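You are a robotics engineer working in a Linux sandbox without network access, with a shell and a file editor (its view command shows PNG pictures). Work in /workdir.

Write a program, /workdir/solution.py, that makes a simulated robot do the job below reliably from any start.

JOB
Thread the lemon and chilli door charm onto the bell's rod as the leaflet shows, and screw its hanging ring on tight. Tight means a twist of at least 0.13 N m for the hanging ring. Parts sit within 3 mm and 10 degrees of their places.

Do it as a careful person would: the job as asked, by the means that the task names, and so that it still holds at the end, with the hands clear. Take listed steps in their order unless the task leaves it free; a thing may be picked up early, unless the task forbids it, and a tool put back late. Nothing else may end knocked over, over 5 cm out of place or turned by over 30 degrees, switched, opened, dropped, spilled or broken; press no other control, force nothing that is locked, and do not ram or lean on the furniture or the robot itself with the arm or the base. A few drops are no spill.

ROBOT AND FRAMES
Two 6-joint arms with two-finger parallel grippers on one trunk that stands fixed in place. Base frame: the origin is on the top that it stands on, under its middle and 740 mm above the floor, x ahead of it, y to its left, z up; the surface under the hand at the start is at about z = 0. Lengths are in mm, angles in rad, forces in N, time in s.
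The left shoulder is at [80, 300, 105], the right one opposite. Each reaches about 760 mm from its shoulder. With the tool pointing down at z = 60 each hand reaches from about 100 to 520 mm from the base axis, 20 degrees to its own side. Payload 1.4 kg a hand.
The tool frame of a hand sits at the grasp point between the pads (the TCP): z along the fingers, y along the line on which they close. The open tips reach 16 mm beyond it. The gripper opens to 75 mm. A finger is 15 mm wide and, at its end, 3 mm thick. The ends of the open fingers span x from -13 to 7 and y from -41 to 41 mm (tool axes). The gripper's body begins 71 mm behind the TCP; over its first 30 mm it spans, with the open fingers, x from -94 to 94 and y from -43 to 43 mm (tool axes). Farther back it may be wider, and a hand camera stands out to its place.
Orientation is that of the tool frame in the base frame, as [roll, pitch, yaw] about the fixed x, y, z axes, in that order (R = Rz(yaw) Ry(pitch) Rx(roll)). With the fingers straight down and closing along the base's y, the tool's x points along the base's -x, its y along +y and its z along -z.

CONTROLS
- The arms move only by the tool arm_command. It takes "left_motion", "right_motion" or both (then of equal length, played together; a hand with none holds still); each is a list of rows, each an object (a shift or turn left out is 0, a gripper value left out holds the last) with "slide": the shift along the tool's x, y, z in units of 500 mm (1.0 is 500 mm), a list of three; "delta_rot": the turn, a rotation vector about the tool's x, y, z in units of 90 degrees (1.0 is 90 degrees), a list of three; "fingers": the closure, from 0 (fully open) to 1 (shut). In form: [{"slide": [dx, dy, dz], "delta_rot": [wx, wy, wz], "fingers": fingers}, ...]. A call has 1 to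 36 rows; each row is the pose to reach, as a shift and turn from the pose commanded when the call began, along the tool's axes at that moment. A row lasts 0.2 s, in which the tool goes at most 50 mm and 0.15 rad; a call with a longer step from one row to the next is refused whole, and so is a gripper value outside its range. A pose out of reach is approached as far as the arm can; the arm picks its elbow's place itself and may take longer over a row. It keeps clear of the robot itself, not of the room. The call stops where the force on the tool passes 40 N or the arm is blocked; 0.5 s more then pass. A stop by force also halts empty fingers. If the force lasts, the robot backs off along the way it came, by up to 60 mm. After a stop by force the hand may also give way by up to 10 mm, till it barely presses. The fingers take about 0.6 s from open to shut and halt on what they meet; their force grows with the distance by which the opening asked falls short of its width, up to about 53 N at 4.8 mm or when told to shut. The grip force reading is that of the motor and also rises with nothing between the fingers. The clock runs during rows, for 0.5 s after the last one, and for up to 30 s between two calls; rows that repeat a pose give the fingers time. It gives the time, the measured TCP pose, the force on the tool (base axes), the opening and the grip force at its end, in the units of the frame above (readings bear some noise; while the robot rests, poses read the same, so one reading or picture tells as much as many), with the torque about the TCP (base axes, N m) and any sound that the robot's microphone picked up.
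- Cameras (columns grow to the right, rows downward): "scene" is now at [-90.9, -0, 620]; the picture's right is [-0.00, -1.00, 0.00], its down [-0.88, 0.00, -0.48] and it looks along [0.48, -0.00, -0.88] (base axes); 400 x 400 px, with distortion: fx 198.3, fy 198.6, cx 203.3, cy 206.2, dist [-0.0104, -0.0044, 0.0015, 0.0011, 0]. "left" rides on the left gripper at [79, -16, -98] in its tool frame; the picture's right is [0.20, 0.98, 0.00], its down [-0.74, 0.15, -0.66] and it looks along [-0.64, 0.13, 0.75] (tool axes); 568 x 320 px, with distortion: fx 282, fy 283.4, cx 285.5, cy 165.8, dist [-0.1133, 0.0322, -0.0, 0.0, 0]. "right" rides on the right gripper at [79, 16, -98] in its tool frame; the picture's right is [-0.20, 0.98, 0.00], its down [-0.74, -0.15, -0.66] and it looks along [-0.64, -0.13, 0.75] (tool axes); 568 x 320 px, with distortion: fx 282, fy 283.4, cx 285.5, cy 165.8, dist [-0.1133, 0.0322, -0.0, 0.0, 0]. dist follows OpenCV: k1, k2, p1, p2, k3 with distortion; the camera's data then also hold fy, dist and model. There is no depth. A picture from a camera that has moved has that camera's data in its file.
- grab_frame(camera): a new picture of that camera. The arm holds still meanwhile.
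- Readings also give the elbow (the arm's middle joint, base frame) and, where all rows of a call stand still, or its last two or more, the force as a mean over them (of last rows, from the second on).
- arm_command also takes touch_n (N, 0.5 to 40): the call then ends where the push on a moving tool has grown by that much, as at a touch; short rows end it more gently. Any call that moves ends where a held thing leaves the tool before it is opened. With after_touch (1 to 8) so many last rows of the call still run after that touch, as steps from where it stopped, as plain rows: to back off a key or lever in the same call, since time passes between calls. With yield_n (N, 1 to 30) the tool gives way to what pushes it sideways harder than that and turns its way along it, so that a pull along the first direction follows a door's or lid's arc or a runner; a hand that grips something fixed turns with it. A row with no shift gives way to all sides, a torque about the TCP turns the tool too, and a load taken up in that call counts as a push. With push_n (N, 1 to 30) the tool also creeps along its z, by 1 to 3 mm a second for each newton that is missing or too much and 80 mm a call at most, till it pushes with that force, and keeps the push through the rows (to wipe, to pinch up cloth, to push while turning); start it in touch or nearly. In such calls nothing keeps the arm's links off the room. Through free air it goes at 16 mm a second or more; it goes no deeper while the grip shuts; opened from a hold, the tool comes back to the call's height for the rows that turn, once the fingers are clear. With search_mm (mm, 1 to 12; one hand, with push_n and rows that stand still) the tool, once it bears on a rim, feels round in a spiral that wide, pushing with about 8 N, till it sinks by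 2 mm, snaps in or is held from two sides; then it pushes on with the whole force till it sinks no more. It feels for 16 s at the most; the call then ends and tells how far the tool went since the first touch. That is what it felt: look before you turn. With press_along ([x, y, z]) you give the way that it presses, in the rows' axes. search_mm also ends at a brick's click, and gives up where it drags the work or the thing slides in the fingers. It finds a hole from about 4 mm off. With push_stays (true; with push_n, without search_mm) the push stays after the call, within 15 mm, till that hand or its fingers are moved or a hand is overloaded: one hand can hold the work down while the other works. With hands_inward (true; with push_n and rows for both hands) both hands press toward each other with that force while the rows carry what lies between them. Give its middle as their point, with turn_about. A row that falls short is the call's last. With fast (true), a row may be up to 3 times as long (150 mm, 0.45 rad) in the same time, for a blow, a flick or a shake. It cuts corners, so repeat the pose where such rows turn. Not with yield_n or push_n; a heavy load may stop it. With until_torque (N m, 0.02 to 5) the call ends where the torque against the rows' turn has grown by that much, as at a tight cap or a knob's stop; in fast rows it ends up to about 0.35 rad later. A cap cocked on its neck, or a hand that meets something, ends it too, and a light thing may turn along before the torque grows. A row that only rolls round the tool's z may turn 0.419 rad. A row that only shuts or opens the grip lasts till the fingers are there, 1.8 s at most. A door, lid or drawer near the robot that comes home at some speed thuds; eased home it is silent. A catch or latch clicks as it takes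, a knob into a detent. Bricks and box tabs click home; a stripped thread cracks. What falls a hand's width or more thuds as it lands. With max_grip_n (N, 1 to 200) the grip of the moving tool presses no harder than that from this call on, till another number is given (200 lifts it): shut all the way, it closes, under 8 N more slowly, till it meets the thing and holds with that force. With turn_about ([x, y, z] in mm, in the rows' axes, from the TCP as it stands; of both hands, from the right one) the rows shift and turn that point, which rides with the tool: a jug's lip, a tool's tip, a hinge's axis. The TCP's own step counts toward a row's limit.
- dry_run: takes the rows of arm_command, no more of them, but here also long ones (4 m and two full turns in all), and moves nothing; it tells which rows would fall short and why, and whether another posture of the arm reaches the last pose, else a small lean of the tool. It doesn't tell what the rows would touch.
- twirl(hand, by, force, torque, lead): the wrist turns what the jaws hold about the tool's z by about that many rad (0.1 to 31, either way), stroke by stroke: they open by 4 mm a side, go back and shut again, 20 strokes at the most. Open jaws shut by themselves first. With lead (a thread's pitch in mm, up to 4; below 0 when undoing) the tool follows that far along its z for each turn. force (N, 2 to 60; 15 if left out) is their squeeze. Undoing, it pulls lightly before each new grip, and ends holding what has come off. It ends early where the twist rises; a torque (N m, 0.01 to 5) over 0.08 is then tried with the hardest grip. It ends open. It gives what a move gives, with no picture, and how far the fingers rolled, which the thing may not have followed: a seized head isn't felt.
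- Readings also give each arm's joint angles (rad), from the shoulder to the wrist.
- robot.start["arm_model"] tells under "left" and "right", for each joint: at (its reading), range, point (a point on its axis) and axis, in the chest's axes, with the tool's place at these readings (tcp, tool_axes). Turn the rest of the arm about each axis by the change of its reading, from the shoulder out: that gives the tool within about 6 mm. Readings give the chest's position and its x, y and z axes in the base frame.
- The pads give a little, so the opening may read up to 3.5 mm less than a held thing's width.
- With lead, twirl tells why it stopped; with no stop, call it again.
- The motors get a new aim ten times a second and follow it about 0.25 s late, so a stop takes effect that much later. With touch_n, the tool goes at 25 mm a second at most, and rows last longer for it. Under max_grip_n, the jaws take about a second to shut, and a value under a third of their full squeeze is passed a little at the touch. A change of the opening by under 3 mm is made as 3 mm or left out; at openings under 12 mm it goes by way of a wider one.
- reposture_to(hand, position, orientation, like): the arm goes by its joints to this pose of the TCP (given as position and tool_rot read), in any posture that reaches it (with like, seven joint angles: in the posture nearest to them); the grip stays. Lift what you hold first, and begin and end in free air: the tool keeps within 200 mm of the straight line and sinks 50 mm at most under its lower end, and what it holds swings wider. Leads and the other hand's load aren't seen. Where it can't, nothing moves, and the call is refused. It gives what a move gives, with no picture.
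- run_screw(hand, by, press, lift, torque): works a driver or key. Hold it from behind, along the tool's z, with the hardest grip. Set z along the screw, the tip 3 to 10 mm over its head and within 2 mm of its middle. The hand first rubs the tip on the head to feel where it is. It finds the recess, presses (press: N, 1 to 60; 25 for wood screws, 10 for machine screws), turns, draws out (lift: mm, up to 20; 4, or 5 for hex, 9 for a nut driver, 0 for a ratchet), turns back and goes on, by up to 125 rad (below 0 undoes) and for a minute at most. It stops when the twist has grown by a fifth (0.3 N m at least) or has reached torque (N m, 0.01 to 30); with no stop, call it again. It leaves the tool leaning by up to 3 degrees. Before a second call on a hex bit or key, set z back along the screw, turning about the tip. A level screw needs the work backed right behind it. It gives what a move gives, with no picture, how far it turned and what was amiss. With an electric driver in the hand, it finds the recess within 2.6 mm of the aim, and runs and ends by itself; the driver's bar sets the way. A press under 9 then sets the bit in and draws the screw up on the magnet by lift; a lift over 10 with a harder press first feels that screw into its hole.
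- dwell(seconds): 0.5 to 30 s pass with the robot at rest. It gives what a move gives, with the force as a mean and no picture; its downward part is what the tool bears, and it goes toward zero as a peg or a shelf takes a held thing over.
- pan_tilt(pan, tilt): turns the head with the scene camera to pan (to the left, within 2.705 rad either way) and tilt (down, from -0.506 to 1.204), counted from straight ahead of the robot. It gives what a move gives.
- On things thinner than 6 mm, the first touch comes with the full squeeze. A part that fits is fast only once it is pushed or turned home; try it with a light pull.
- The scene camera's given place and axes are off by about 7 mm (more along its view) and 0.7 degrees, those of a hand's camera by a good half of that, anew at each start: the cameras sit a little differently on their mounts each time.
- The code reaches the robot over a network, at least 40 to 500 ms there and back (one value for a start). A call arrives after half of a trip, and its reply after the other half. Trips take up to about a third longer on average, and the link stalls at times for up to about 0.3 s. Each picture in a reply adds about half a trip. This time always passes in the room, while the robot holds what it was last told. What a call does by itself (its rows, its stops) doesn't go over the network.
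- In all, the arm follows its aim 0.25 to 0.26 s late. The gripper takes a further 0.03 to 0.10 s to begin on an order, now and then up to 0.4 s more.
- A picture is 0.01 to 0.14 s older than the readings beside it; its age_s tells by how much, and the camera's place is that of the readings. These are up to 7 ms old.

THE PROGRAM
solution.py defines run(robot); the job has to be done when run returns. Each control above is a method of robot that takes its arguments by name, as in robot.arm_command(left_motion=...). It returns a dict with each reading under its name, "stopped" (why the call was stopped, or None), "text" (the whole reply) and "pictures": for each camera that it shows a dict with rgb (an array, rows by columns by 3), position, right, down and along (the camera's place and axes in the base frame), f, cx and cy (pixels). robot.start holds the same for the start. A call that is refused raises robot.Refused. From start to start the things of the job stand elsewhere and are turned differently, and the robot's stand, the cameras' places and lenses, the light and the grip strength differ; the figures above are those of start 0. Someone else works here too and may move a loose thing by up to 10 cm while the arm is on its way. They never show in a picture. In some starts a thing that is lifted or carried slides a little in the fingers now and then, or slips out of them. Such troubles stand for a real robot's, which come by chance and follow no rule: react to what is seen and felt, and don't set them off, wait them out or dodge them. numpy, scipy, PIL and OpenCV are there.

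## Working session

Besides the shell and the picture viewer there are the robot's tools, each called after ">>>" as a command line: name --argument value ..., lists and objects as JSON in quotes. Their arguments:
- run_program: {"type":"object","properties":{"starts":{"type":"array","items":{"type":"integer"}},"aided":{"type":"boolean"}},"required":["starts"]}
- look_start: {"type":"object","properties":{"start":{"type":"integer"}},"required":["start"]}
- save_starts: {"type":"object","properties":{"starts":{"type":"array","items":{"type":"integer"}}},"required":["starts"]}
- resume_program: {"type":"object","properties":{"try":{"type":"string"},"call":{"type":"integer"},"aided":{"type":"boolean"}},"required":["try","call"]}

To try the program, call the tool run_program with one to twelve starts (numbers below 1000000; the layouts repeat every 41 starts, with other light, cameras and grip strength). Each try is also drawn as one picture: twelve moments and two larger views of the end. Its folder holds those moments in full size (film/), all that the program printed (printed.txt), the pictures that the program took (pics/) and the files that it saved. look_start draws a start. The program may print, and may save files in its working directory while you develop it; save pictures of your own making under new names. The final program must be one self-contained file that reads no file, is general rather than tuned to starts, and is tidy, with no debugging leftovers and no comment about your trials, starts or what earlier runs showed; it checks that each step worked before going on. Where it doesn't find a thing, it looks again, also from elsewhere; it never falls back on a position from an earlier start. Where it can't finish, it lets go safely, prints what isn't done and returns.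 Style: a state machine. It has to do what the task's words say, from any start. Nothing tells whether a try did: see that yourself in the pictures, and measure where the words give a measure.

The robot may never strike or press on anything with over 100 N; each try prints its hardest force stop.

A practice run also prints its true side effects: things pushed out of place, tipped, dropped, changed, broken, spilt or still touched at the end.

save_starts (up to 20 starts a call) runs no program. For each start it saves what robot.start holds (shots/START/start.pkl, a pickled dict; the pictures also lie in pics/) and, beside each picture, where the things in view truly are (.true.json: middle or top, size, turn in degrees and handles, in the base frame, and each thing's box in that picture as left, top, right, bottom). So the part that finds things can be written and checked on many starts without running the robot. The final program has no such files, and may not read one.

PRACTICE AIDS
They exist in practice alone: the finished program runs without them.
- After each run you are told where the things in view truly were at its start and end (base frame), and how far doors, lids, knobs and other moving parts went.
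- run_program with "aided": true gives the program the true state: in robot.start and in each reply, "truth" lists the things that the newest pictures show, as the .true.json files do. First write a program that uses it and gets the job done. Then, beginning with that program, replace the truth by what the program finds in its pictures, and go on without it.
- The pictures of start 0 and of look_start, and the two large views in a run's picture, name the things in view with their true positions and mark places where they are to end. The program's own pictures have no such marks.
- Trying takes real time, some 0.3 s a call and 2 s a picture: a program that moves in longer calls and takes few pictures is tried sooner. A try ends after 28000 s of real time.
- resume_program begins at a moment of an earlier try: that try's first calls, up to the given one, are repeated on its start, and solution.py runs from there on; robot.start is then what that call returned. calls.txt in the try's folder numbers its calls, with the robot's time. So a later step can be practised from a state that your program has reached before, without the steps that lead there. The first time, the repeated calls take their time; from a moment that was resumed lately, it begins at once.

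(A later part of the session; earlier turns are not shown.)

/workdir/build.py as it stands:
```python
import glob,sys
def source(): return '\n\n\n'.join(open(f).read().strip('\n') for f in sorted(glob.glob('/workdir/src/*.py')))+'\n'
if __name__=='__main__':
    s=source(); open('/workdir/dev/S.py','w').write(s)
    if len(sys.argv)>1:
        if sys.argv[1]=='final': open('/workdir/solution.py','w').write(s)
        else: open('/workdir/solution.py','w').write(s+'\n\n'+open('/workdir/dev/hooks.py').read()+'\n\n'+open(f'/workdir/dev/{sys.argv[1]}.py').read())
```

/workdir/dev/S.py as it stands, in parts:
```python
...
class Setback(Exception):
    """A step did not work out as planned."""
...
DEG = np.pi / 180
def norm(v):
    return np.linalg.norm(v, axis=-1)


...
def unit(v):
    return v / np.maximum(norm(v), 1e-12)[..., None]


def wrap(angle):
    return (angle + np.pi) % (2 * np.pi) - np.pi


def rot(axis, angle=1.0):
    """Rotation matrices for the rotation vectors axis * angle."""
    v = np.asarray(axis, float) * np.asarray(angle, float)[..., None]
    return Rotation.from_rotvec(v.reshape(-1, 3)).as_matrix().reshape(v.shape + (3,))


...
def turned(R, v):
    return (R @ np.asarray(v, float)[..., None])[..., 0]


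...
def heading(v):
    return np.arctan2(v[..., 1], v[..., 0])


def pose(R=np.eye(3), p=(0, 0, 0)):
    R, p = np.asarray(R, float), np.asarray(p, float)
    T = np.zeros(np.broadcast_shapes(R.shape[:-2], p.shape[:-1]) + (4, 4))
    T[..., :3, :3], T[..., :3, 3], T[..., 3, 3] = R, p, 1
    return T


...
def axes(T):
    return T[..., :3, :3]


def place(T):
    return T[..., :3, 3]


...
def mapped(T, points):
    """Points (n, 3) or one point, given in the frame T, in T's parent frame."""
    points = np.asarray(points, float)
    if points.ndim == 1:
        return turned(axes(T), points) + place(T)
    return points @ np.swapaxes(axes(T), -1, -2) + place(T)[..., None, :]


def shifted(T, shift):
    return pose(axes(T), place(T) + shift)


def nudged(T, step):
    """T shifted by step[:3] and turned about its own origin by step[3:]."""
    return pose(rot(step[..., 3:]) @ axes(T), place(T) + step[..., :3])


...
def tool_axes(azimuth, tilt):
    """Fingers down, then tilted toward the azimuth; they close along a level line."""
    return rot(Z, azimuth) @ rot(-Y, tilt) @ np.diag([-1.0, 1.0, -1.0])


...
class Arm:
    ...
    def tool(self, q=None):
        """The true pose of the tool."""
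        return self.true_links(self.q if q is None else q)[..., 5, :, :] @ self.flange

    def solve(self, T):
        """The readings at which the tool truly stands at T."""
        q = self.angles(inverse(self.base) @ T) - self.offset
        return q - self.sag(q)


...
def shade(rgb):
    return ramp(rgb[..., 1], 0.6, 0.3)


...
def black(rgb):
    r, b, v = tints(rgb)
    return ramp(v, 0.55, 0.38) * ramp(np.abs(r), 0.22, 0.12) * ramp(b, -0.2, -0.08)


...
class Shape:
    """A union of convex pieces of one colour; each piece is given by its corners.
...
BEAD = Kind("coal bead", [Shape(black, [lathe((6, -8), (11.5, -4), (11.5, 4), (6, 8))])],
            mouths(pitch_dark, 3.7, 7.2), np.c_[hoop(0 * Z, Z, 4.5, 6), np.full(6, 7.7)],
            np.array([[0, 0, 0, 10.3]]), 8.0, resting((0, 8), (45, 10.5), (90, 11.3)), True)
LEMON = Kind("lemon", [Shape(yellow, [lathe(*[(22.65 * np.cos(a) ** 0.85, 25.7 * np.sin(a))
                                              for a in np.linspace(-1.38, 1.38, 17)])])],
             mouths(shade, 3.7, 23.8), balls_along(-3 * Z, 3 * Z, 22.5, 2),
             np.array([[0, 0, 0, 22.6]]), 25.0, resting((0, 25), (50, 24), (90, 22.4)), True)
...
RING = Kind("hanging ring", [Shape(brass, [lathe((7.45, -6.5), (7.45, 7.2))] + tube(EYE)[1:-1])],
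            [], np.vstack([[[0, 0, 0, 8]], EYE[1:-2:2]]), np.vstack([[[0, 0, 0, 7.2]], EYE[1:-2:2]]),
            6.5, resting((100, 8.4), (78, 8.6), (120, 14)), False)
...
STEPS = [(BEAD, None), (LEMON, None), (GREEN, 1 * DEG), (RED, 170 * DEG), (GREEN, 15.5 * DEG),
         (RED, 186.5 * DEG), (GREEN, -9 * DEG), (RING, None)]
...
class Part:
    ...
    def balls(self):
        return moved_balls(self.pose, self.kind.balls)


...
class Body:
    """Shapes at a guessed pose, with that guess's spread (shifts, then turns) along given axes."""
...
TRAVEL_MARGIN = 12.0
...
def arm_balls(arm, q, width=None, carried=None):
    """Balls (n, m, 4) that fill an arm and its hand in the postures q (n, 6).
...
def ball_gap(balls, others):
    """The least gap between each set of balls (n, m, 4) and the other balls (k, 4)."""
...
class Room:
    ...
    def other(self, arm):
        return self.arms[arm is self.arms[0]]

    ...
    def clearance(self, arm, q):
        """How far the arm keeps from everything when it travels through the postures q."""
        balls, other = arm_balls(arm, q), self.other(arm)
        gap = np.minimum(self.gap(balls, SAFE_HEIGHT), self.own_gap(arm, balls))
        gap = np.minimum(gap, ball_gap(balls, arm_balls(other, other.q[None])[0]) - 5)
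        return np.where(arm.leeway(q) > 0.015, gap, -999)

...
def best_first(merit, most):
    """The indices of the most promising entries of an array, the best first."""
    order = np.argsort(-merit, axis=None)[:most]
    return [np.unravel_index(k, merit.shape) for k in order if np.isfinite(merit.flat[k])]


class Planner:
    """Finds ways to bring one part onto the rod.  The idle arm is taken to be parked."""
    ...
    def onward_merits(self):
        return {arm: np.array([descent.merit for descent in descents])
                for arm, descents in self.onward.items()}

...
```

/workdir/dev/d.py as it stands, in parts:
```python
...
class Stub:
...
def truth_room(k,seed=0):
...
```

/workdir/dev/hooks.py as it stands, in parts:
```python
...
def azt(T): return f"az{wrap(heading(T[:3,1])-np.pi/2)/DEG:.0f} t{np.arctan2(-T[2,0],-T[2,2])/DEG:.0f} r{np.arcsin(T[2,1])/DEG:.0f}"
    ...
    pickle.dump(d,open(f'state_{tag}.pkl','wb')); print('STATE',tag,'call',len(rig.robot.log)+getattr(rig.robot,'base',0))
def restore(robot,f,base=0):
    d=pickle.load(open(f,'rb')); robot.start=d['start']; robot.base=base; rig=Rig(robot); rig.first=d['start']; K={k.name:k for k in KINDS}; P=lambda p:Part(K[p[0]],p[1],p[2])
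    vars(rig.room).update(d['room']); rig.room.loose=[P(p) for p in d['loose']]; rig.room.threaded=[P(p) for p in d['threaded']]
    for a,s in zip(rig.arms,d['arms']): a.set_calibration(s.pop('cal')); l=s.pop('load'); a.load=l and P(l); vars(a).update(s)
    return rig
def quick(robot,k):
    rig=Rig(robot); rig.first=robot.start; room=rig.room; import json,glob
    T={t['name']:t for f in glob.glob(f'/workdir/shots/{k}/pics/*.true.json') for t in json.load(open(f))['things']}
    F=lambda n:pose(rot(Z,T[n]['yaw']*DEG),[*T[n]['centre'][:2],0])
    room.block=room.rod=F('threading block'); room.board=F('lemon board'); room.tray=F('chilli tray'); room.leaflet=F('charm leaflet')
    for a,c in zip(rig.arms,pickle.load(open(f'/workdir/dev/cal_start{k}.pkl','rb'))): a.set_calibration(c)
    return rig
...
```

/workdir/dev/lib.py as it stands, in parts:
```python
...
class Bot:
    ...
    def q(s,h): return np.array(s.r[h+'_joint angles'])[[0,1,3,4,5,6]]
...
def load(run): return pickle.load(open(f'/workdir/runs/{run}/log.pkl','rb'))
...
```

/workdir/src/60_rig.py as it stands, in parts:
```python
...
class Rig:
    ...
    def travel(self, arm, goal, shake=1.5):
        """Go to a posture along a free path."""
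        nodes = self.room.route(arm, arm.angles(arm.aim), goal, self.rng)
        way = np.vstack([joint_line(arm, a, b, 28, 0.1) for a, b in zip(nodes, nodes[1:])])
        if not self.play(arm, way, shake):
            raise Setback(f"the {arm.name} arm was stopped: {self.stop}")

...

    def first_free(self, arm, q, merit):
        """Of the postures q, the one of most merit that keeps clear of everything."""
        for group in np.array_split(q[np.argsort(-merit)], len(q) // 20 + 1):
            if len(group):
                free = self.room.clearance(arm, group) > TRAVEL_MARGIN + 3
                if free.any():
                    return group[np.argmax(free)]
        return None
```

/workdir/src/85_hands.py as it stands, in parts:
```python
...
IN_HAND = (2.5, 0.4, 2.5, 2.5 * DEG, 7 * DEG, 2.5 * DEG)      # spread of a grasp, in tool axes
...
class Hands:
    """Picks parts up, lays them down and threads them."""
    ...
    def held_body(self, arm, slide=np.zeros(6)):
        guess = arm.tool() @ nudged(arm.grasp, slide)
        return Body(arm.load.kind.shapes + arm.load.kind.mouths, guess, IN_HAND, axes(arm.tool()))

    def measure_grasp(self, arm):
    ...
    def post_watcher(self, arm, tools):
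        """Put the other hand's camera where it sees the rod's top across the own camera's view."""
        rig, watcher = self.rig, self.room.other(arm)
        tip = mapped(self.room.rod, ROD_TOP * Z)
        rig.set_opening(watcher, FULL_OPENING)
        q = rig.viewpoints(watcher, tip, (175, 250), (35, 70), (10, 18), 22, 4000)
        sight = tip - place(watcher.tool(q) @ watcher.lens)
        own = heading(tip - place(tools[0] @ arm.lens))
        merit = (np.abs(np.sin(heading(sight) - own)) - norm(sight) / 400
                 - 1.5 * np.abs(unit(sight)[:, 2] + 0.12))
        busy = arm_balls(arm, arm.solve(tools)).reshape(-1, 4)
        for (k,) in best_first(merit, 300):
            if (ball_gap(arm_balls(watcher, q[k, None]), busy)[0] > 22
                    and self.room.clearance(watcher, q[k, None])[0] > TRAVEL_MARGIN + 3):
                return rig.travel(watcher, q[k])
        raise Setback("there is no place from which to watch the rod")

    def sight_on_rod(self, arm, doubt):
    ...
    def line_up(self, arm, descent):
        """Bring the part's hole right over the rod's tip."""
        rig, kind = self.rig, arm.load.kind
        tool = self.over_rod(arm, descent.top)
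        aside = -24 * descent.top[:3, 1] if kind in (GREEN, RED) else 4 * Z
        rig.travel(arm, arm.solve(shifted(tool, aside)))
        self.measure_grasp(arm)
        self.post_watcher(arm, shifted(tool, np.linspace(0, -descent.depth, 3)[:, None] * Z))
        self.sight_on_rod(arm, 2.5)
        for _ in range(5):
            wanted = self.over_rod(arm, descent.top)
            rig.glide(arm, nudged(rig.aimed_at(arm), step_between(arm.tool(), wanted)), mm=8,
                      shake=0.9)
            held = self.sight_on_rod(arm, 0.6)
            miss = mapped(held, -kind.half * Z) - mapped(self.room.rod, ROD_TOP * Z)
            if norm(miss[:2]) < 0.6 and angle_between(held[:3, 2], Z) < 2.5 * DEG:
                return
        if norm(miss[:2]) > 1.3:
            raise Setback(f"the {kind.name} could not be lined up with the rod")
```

View /workdir/runs/014_start10/sheet0.png

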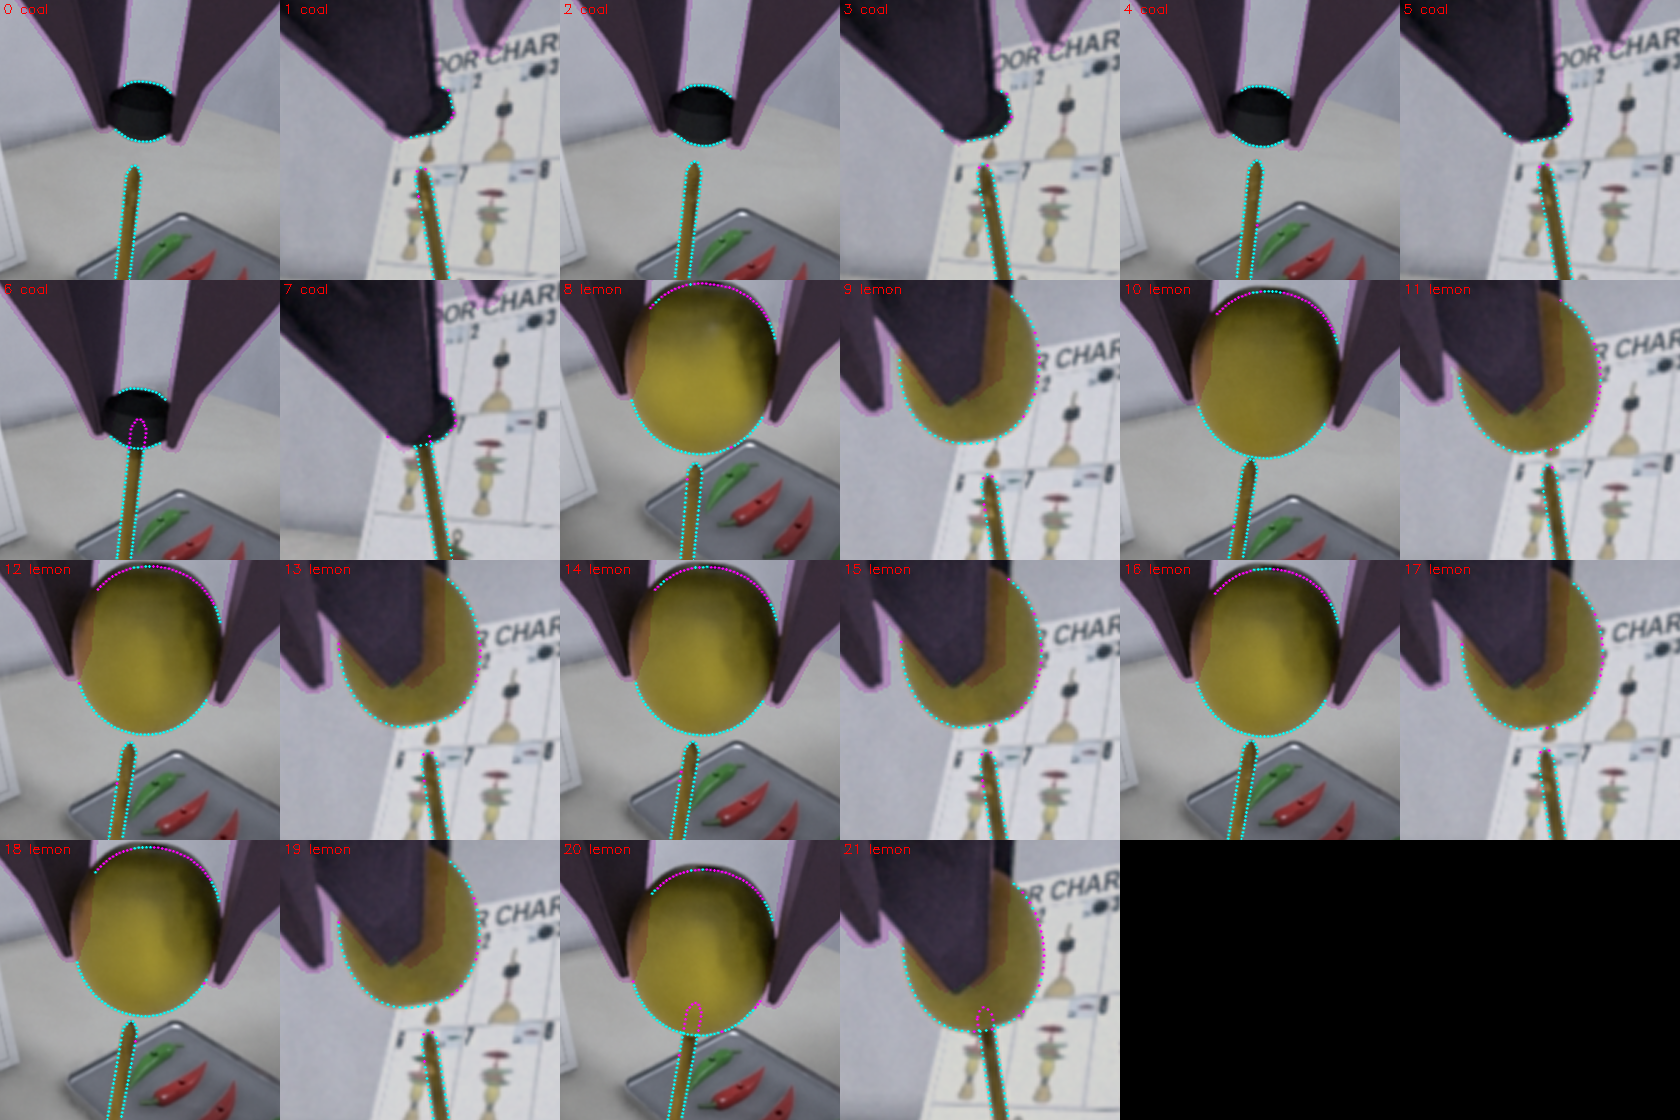

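```bash
cd /workdir && python - <<'EOF'
s=open('src/85_hands.py').read()
s=s.replace('''        guess = arm.tool() @ nudged(arm.grasp, slide)
        return Body(arm.load.kind.shapes + arm.load.kind.mouths, guess, IN_HAND, axes(arm.tool()))
''','''        """The held part; the hand's shadow may turn any of it nearly black."""
        kind = arm.load.kind
        shapes = [Shape(lambda rgb, lit=shape.colour: np.maximum(lit(rgb), shade(rgb)),
                        [shape.corners[piece] for piece in shape.pieces]) for shape in kind.shapes]
        spread = np.array(IN_HAND) * ([1, 1, 1, 0.3, 0.12, 0.3] if kind is LEMON else 1)
        return Body(shapes, arm.tool() @ nudged(arm.grasp, slide), spread, axes(arm.tool()))
''')
s=s.replace('''        for (k,) in best_first(merit, 300):
            if (ball_gap(arm_balls(watcher, q[k, None]), busy)[0] > 22
                    and self.room.clearance(watcher, q[k, None])[0] > TRAVEL_MARGIN + 3):
                return rig.travel(watcher, q[k])
        raise Setback("there is no place from which to watch the rod")
''','''        post = rig.first_free(watcher, q, merit, busy)
        if post is None:
            raise Setback("there is no place from which to watch the rod")
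        rig.travel(watcher, post)
''')
s=s.replace("if norm(miss[:2]) < 0.6 and","if norm(miss[:2]) < (0.6 if kind is RING else 1.1) and")
open('src/85_hands.py','w').write(s)
s=open('src/60_rig.py').read()
s=s.replace('''    def first_free(self, arm, q, merit):
        """Of the postures q, the one of most merit that keeps clear of everything."""''','''    def first_free(self, arm, q, merit, busy=None):
        """Of the postures q, the best that keeps clear of everything and of any busy balls."""''')
s=s.replace('''                if free.any():
''','''                if free.any() and busy is not None:
                    free &= ball_gap(arm_balls(arm, group), busy) > TRAVEL_MARGIN + 8
                if free.any():
''')
open('src/60_rig.py','w').write(s)
EOF
python build.py; cd dev; cat >> d.py <<'EOF'
def rig_from(run,tag,k):
    import os
    src=open('/workdir/dev/hooks.py').read(); ns=dict(vars(S)); exec(src[src.index('def restore'):src.index('def quick')],ns); ns['pickle']=pickle
    return ns['restore'](Stub(k),f'/workdir/runs/{run}/state_{tag}.pkl')
EOF
cat > t11.py <<'EOF'
from d import *
for k in (10,7,3,18,2,4):
  rig=truth_room(k); room=rig.room; H=Hands(rig,None); rig.set_opening=lambda *a:None
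  for a in rig.arms:
    az=50*DEG*a.side; a.q=a.solve(pose(tool_axes(az,25*DEG),a.point[0]*[1,1,0]+turned(rot(Z,az),[250,0,170])))
  parked=[a.q for a in rig.arms]
  for kind,yaw in (STEPS[0],STEPS[2],STEPS[3],STEPS[7]):
    room.threaded=[Part(k_,pose(axes(room.rod)@rot(Z,y or 0),place(room.rod)+z*Z)) for (k_,y),z in zip(STEPS[:7],(68,101,133,147,161,175,189))] if kind is RING else [] if kind is BEAD else [Part(BEAD,shifted(room.rod,68*Z)),Part(LEMON,shifted(room.rod,101*Z))]
    P=Planner(room,Part(kind,np.eye(4)),yaw); s=f'{k} {kind.name[:5]}'
    for arm in rig.arms:
        m=P.onward_merits()[arm]-P.grips.cost; g=np.argmax(m)
        if not np.isfinite(m[g]): s+=' | none'; continue
        d=P.onward[arm][g]; tool=d.top@P.grips.tool[g]; arm.q=arm.solve(tool); arm.width=P.grips.width[g]; w=room.other(arm); w.q=parked[w.side<0]; w.width=75
        def tr(a,q): a.q=q
        rig.travel=tr; t=time.time()
        try: H.post_watcher(arm,shifted(tool,np.linspace(0,-d.depth,3)[:,None]*Z)); tip=mapped(room.rod,208*Z); si=tip-place(w.tool()@w.lens); s+=f' | {azt(tool)} watch rel {wrap(heading(si)-heading(tip-place(tool@arm.lens)))/DEG:.0f} d{norm(si):.0f} el{unit(si)[2]:.2f} {time.time()-t:.1f}s'
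        except Setback: s+=f' | {azt(tool)} NO POST'
    print(s)
EOF
python t11.py
```

```text
10 coal  | az-60 t65 r0 watch rel 92 d206 el-0.12 0.1s | az60 t65 r0 watch rel -91 d215 el-0.12 0.0s
10 green | az-89 t45 r0 watch rel 112 d199 el-0.10 0.1s | az-269 t45 r0 watch rel -114 d206 el-0.08 0.1s
10 red c | az-100 t45 r0 watch rel 117 d207 el-0.15 0.1s | az80 t45 r0 watch rel -107 d200 el-0.16 0.1s
10 hangi | az-90 t90 r0 watch rel 101 d178 el-0.12 0.0s | az30 t90 r0 watch rel -104 d177 el-0.11 0.0s
7 coal  | az-30 t60 r0 watch rel 97 d201 el-0.11 0.1s | az60 t65 r0 watch rel -97 d187 el-0.11 0.0s
7 green | az-89 t45 r0 watch rel 98 d210 el-0.14 0.1s | az-269 t45 r0 watch rel -83 d224 el-0.12 0.1s
7 red c | none | az80 t45 r0 watch rel -97 d213 el-0.11 0.1s
7 hangi | az-15 t90 r0 watch rel 97 d183 el-0.12 0.0s | az60 t90 r0 watch rel -97 d179 el-0.11 0.0s
3 coal  | az-60 t65 r0 watch rel 104 d192 el-0.12 0.0s | az60 t60 r0 watch rel -93 d215 el-0.12 0.1s
3 green | az-44 t45 r0 watch rel 79 d210 el-0.13 0.1s | none
3 red c | az-55 t45 r0 watch rel 84 d210 el-0.12 0.1s | none
3 hangi | az-30 t90 r0 watch rel 97 d178 el-0.13 0.0s | az75 t90 r0 watch rel -96 d198 el-0.12 0.0s
18 coal  | az-60 t65 r0 watch rel 97 d192 el-0.12 0.0s | az45 t65 r0 watch rel -94 d200 el-0.13 0.0s
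18 green | az-89 t45 r0 watch rel 100 d199 el-0.10 0.1s | az-269 t40 r0 watch rel -104 d222 el-0.12 0.1s
18 red c | az-100 t45 r0 watch rel 102 d216 el-0.11 0.1s | az80 t30 r0 watch rel -94 d216 el-0.15 0.1s
18 hangi | az-60 t90 r0 watch rel 104 d180 el-0.12 0.0s | az15 t90 r0 watch rel -93 d182 el-0.10 0.0s
2 coal  | az-45 t60 r0 watch rel 101 d192 el-0.12 0.0s | az60 t65 r0 watch rel -107 d178 el-0.12 0.0s
2 green | az-89 t35 r0 watch rel 121 d202 el-0.06 0.1s | az-269 t45 r0 watch rel -93 d216 el-0.13 0.0s
2 red c | az-100 t45 r0 watch rel 135 d201 el-0.11 0.2s | az80 t45 r0 watch rel -83 d210 el-0.12 0.1s
2 hangi | az-75 t90 r0 watch rel 95 d180 el-0.09 0.0s | az75 t90 r0 watch rel -88 d199 el-0.12 0.0s
4 coal  | az-45 t65 r0 watch rel 92 d192 el-0.12 0.0s | az60 t65 r0 watch rel -93 d198 el-0.11 0.0s
4 green | az-89 t35 r0 watch rel 98 d216 el-0.11 0.1s | az-269 t45 r0 watch rel -92 d216 el-0.13 0.1s
4 red c | az-100 t45 r0 watch rel 92 d206 el-0.12 0.0s | az80 t45 r0 watch rel -96 d219 el-0.14 0.1s
4 hangi | az-15 t90 r0 watch rel 92 d188 el-0.10 0.0s | az90 t90 r0 watch rel -93 d193 el-0.12 0.0s
```

```bash
cd /workdir && ls . src dev runs && wc -l src/* dev/*.py
```

```text
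.:
build.py
dev
pics
runs
shots
solution.py
src
start0

dev:
S.py
__pycache__
cal.py
cal2.py
cal3.pkl
cal3.py
cal_start10.pkl
cal_start4.pkl
ch.pkl
close10.pkl
col.py
d.py
e1.py
e2.py
hooks.py
kin.py
leaf.py
leafref.png
leafres.pkl
lib.py
m0.png
m12.png
m6.png
mont.py
sight.pkl
t1.py
t10.py
t11.py
t2.py
t3.py
t4.py
t5.py
t6.py
t7.py
t8.py
t9.py
tab.py
toolviews.pkl
v.png
v10.pkl
v2.png
v3.png

runs:
002_start1
005_start0
006_start0
007_start0
008_start0
008_start10
008_start4
009_start0
010_start10
011_start10
011_start4
012_start10
013_start10
014_start10

src:
00_head.py
10_geom.py
20_arm.py
30_shapes.py
40_vision.py
50_room.py
60_rig.py
70_survey.py
75_parts.py
80_plan.py
85_hands.py
    24 src/00_head.py
   119 src/10_geom.py
   115 src/20_arm.py
   276 src/30_shapes.py
   218 src/40_vision.py
   202 src/50_room.py
   121 src/60_rig.py
   201 src/70_survey.py
   210 src/75_parts.py
   192 src/80_plan.py
   158 src/85_hands.py
  1856 dev/S.py
    48 dev/cal.py
    44 dev/cal2.py
    33 dev/cal3.py
    25 dev/col.py
   115 dev/d.py
    22 dev/e1.py
    28 dev/e2.py
    79 dev/hooks.py
    37 dev/kin.py
    79 dev/leaf.py
    74 dev/lib.py
    13 dev/mont.py
    17 dev/t1.py
    20 dev/t10.py
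    18 dev/t11.py
    25 dev/t2.py
    37 dev/t3.py
    25 dev/t4.py
    14 dev/t5.py
    20 dev/t6.py
    26 dev/t7.py
    27 dev/t8.py
    11 dev/t9.py
    14 dev/tab.py
  4543 total
```

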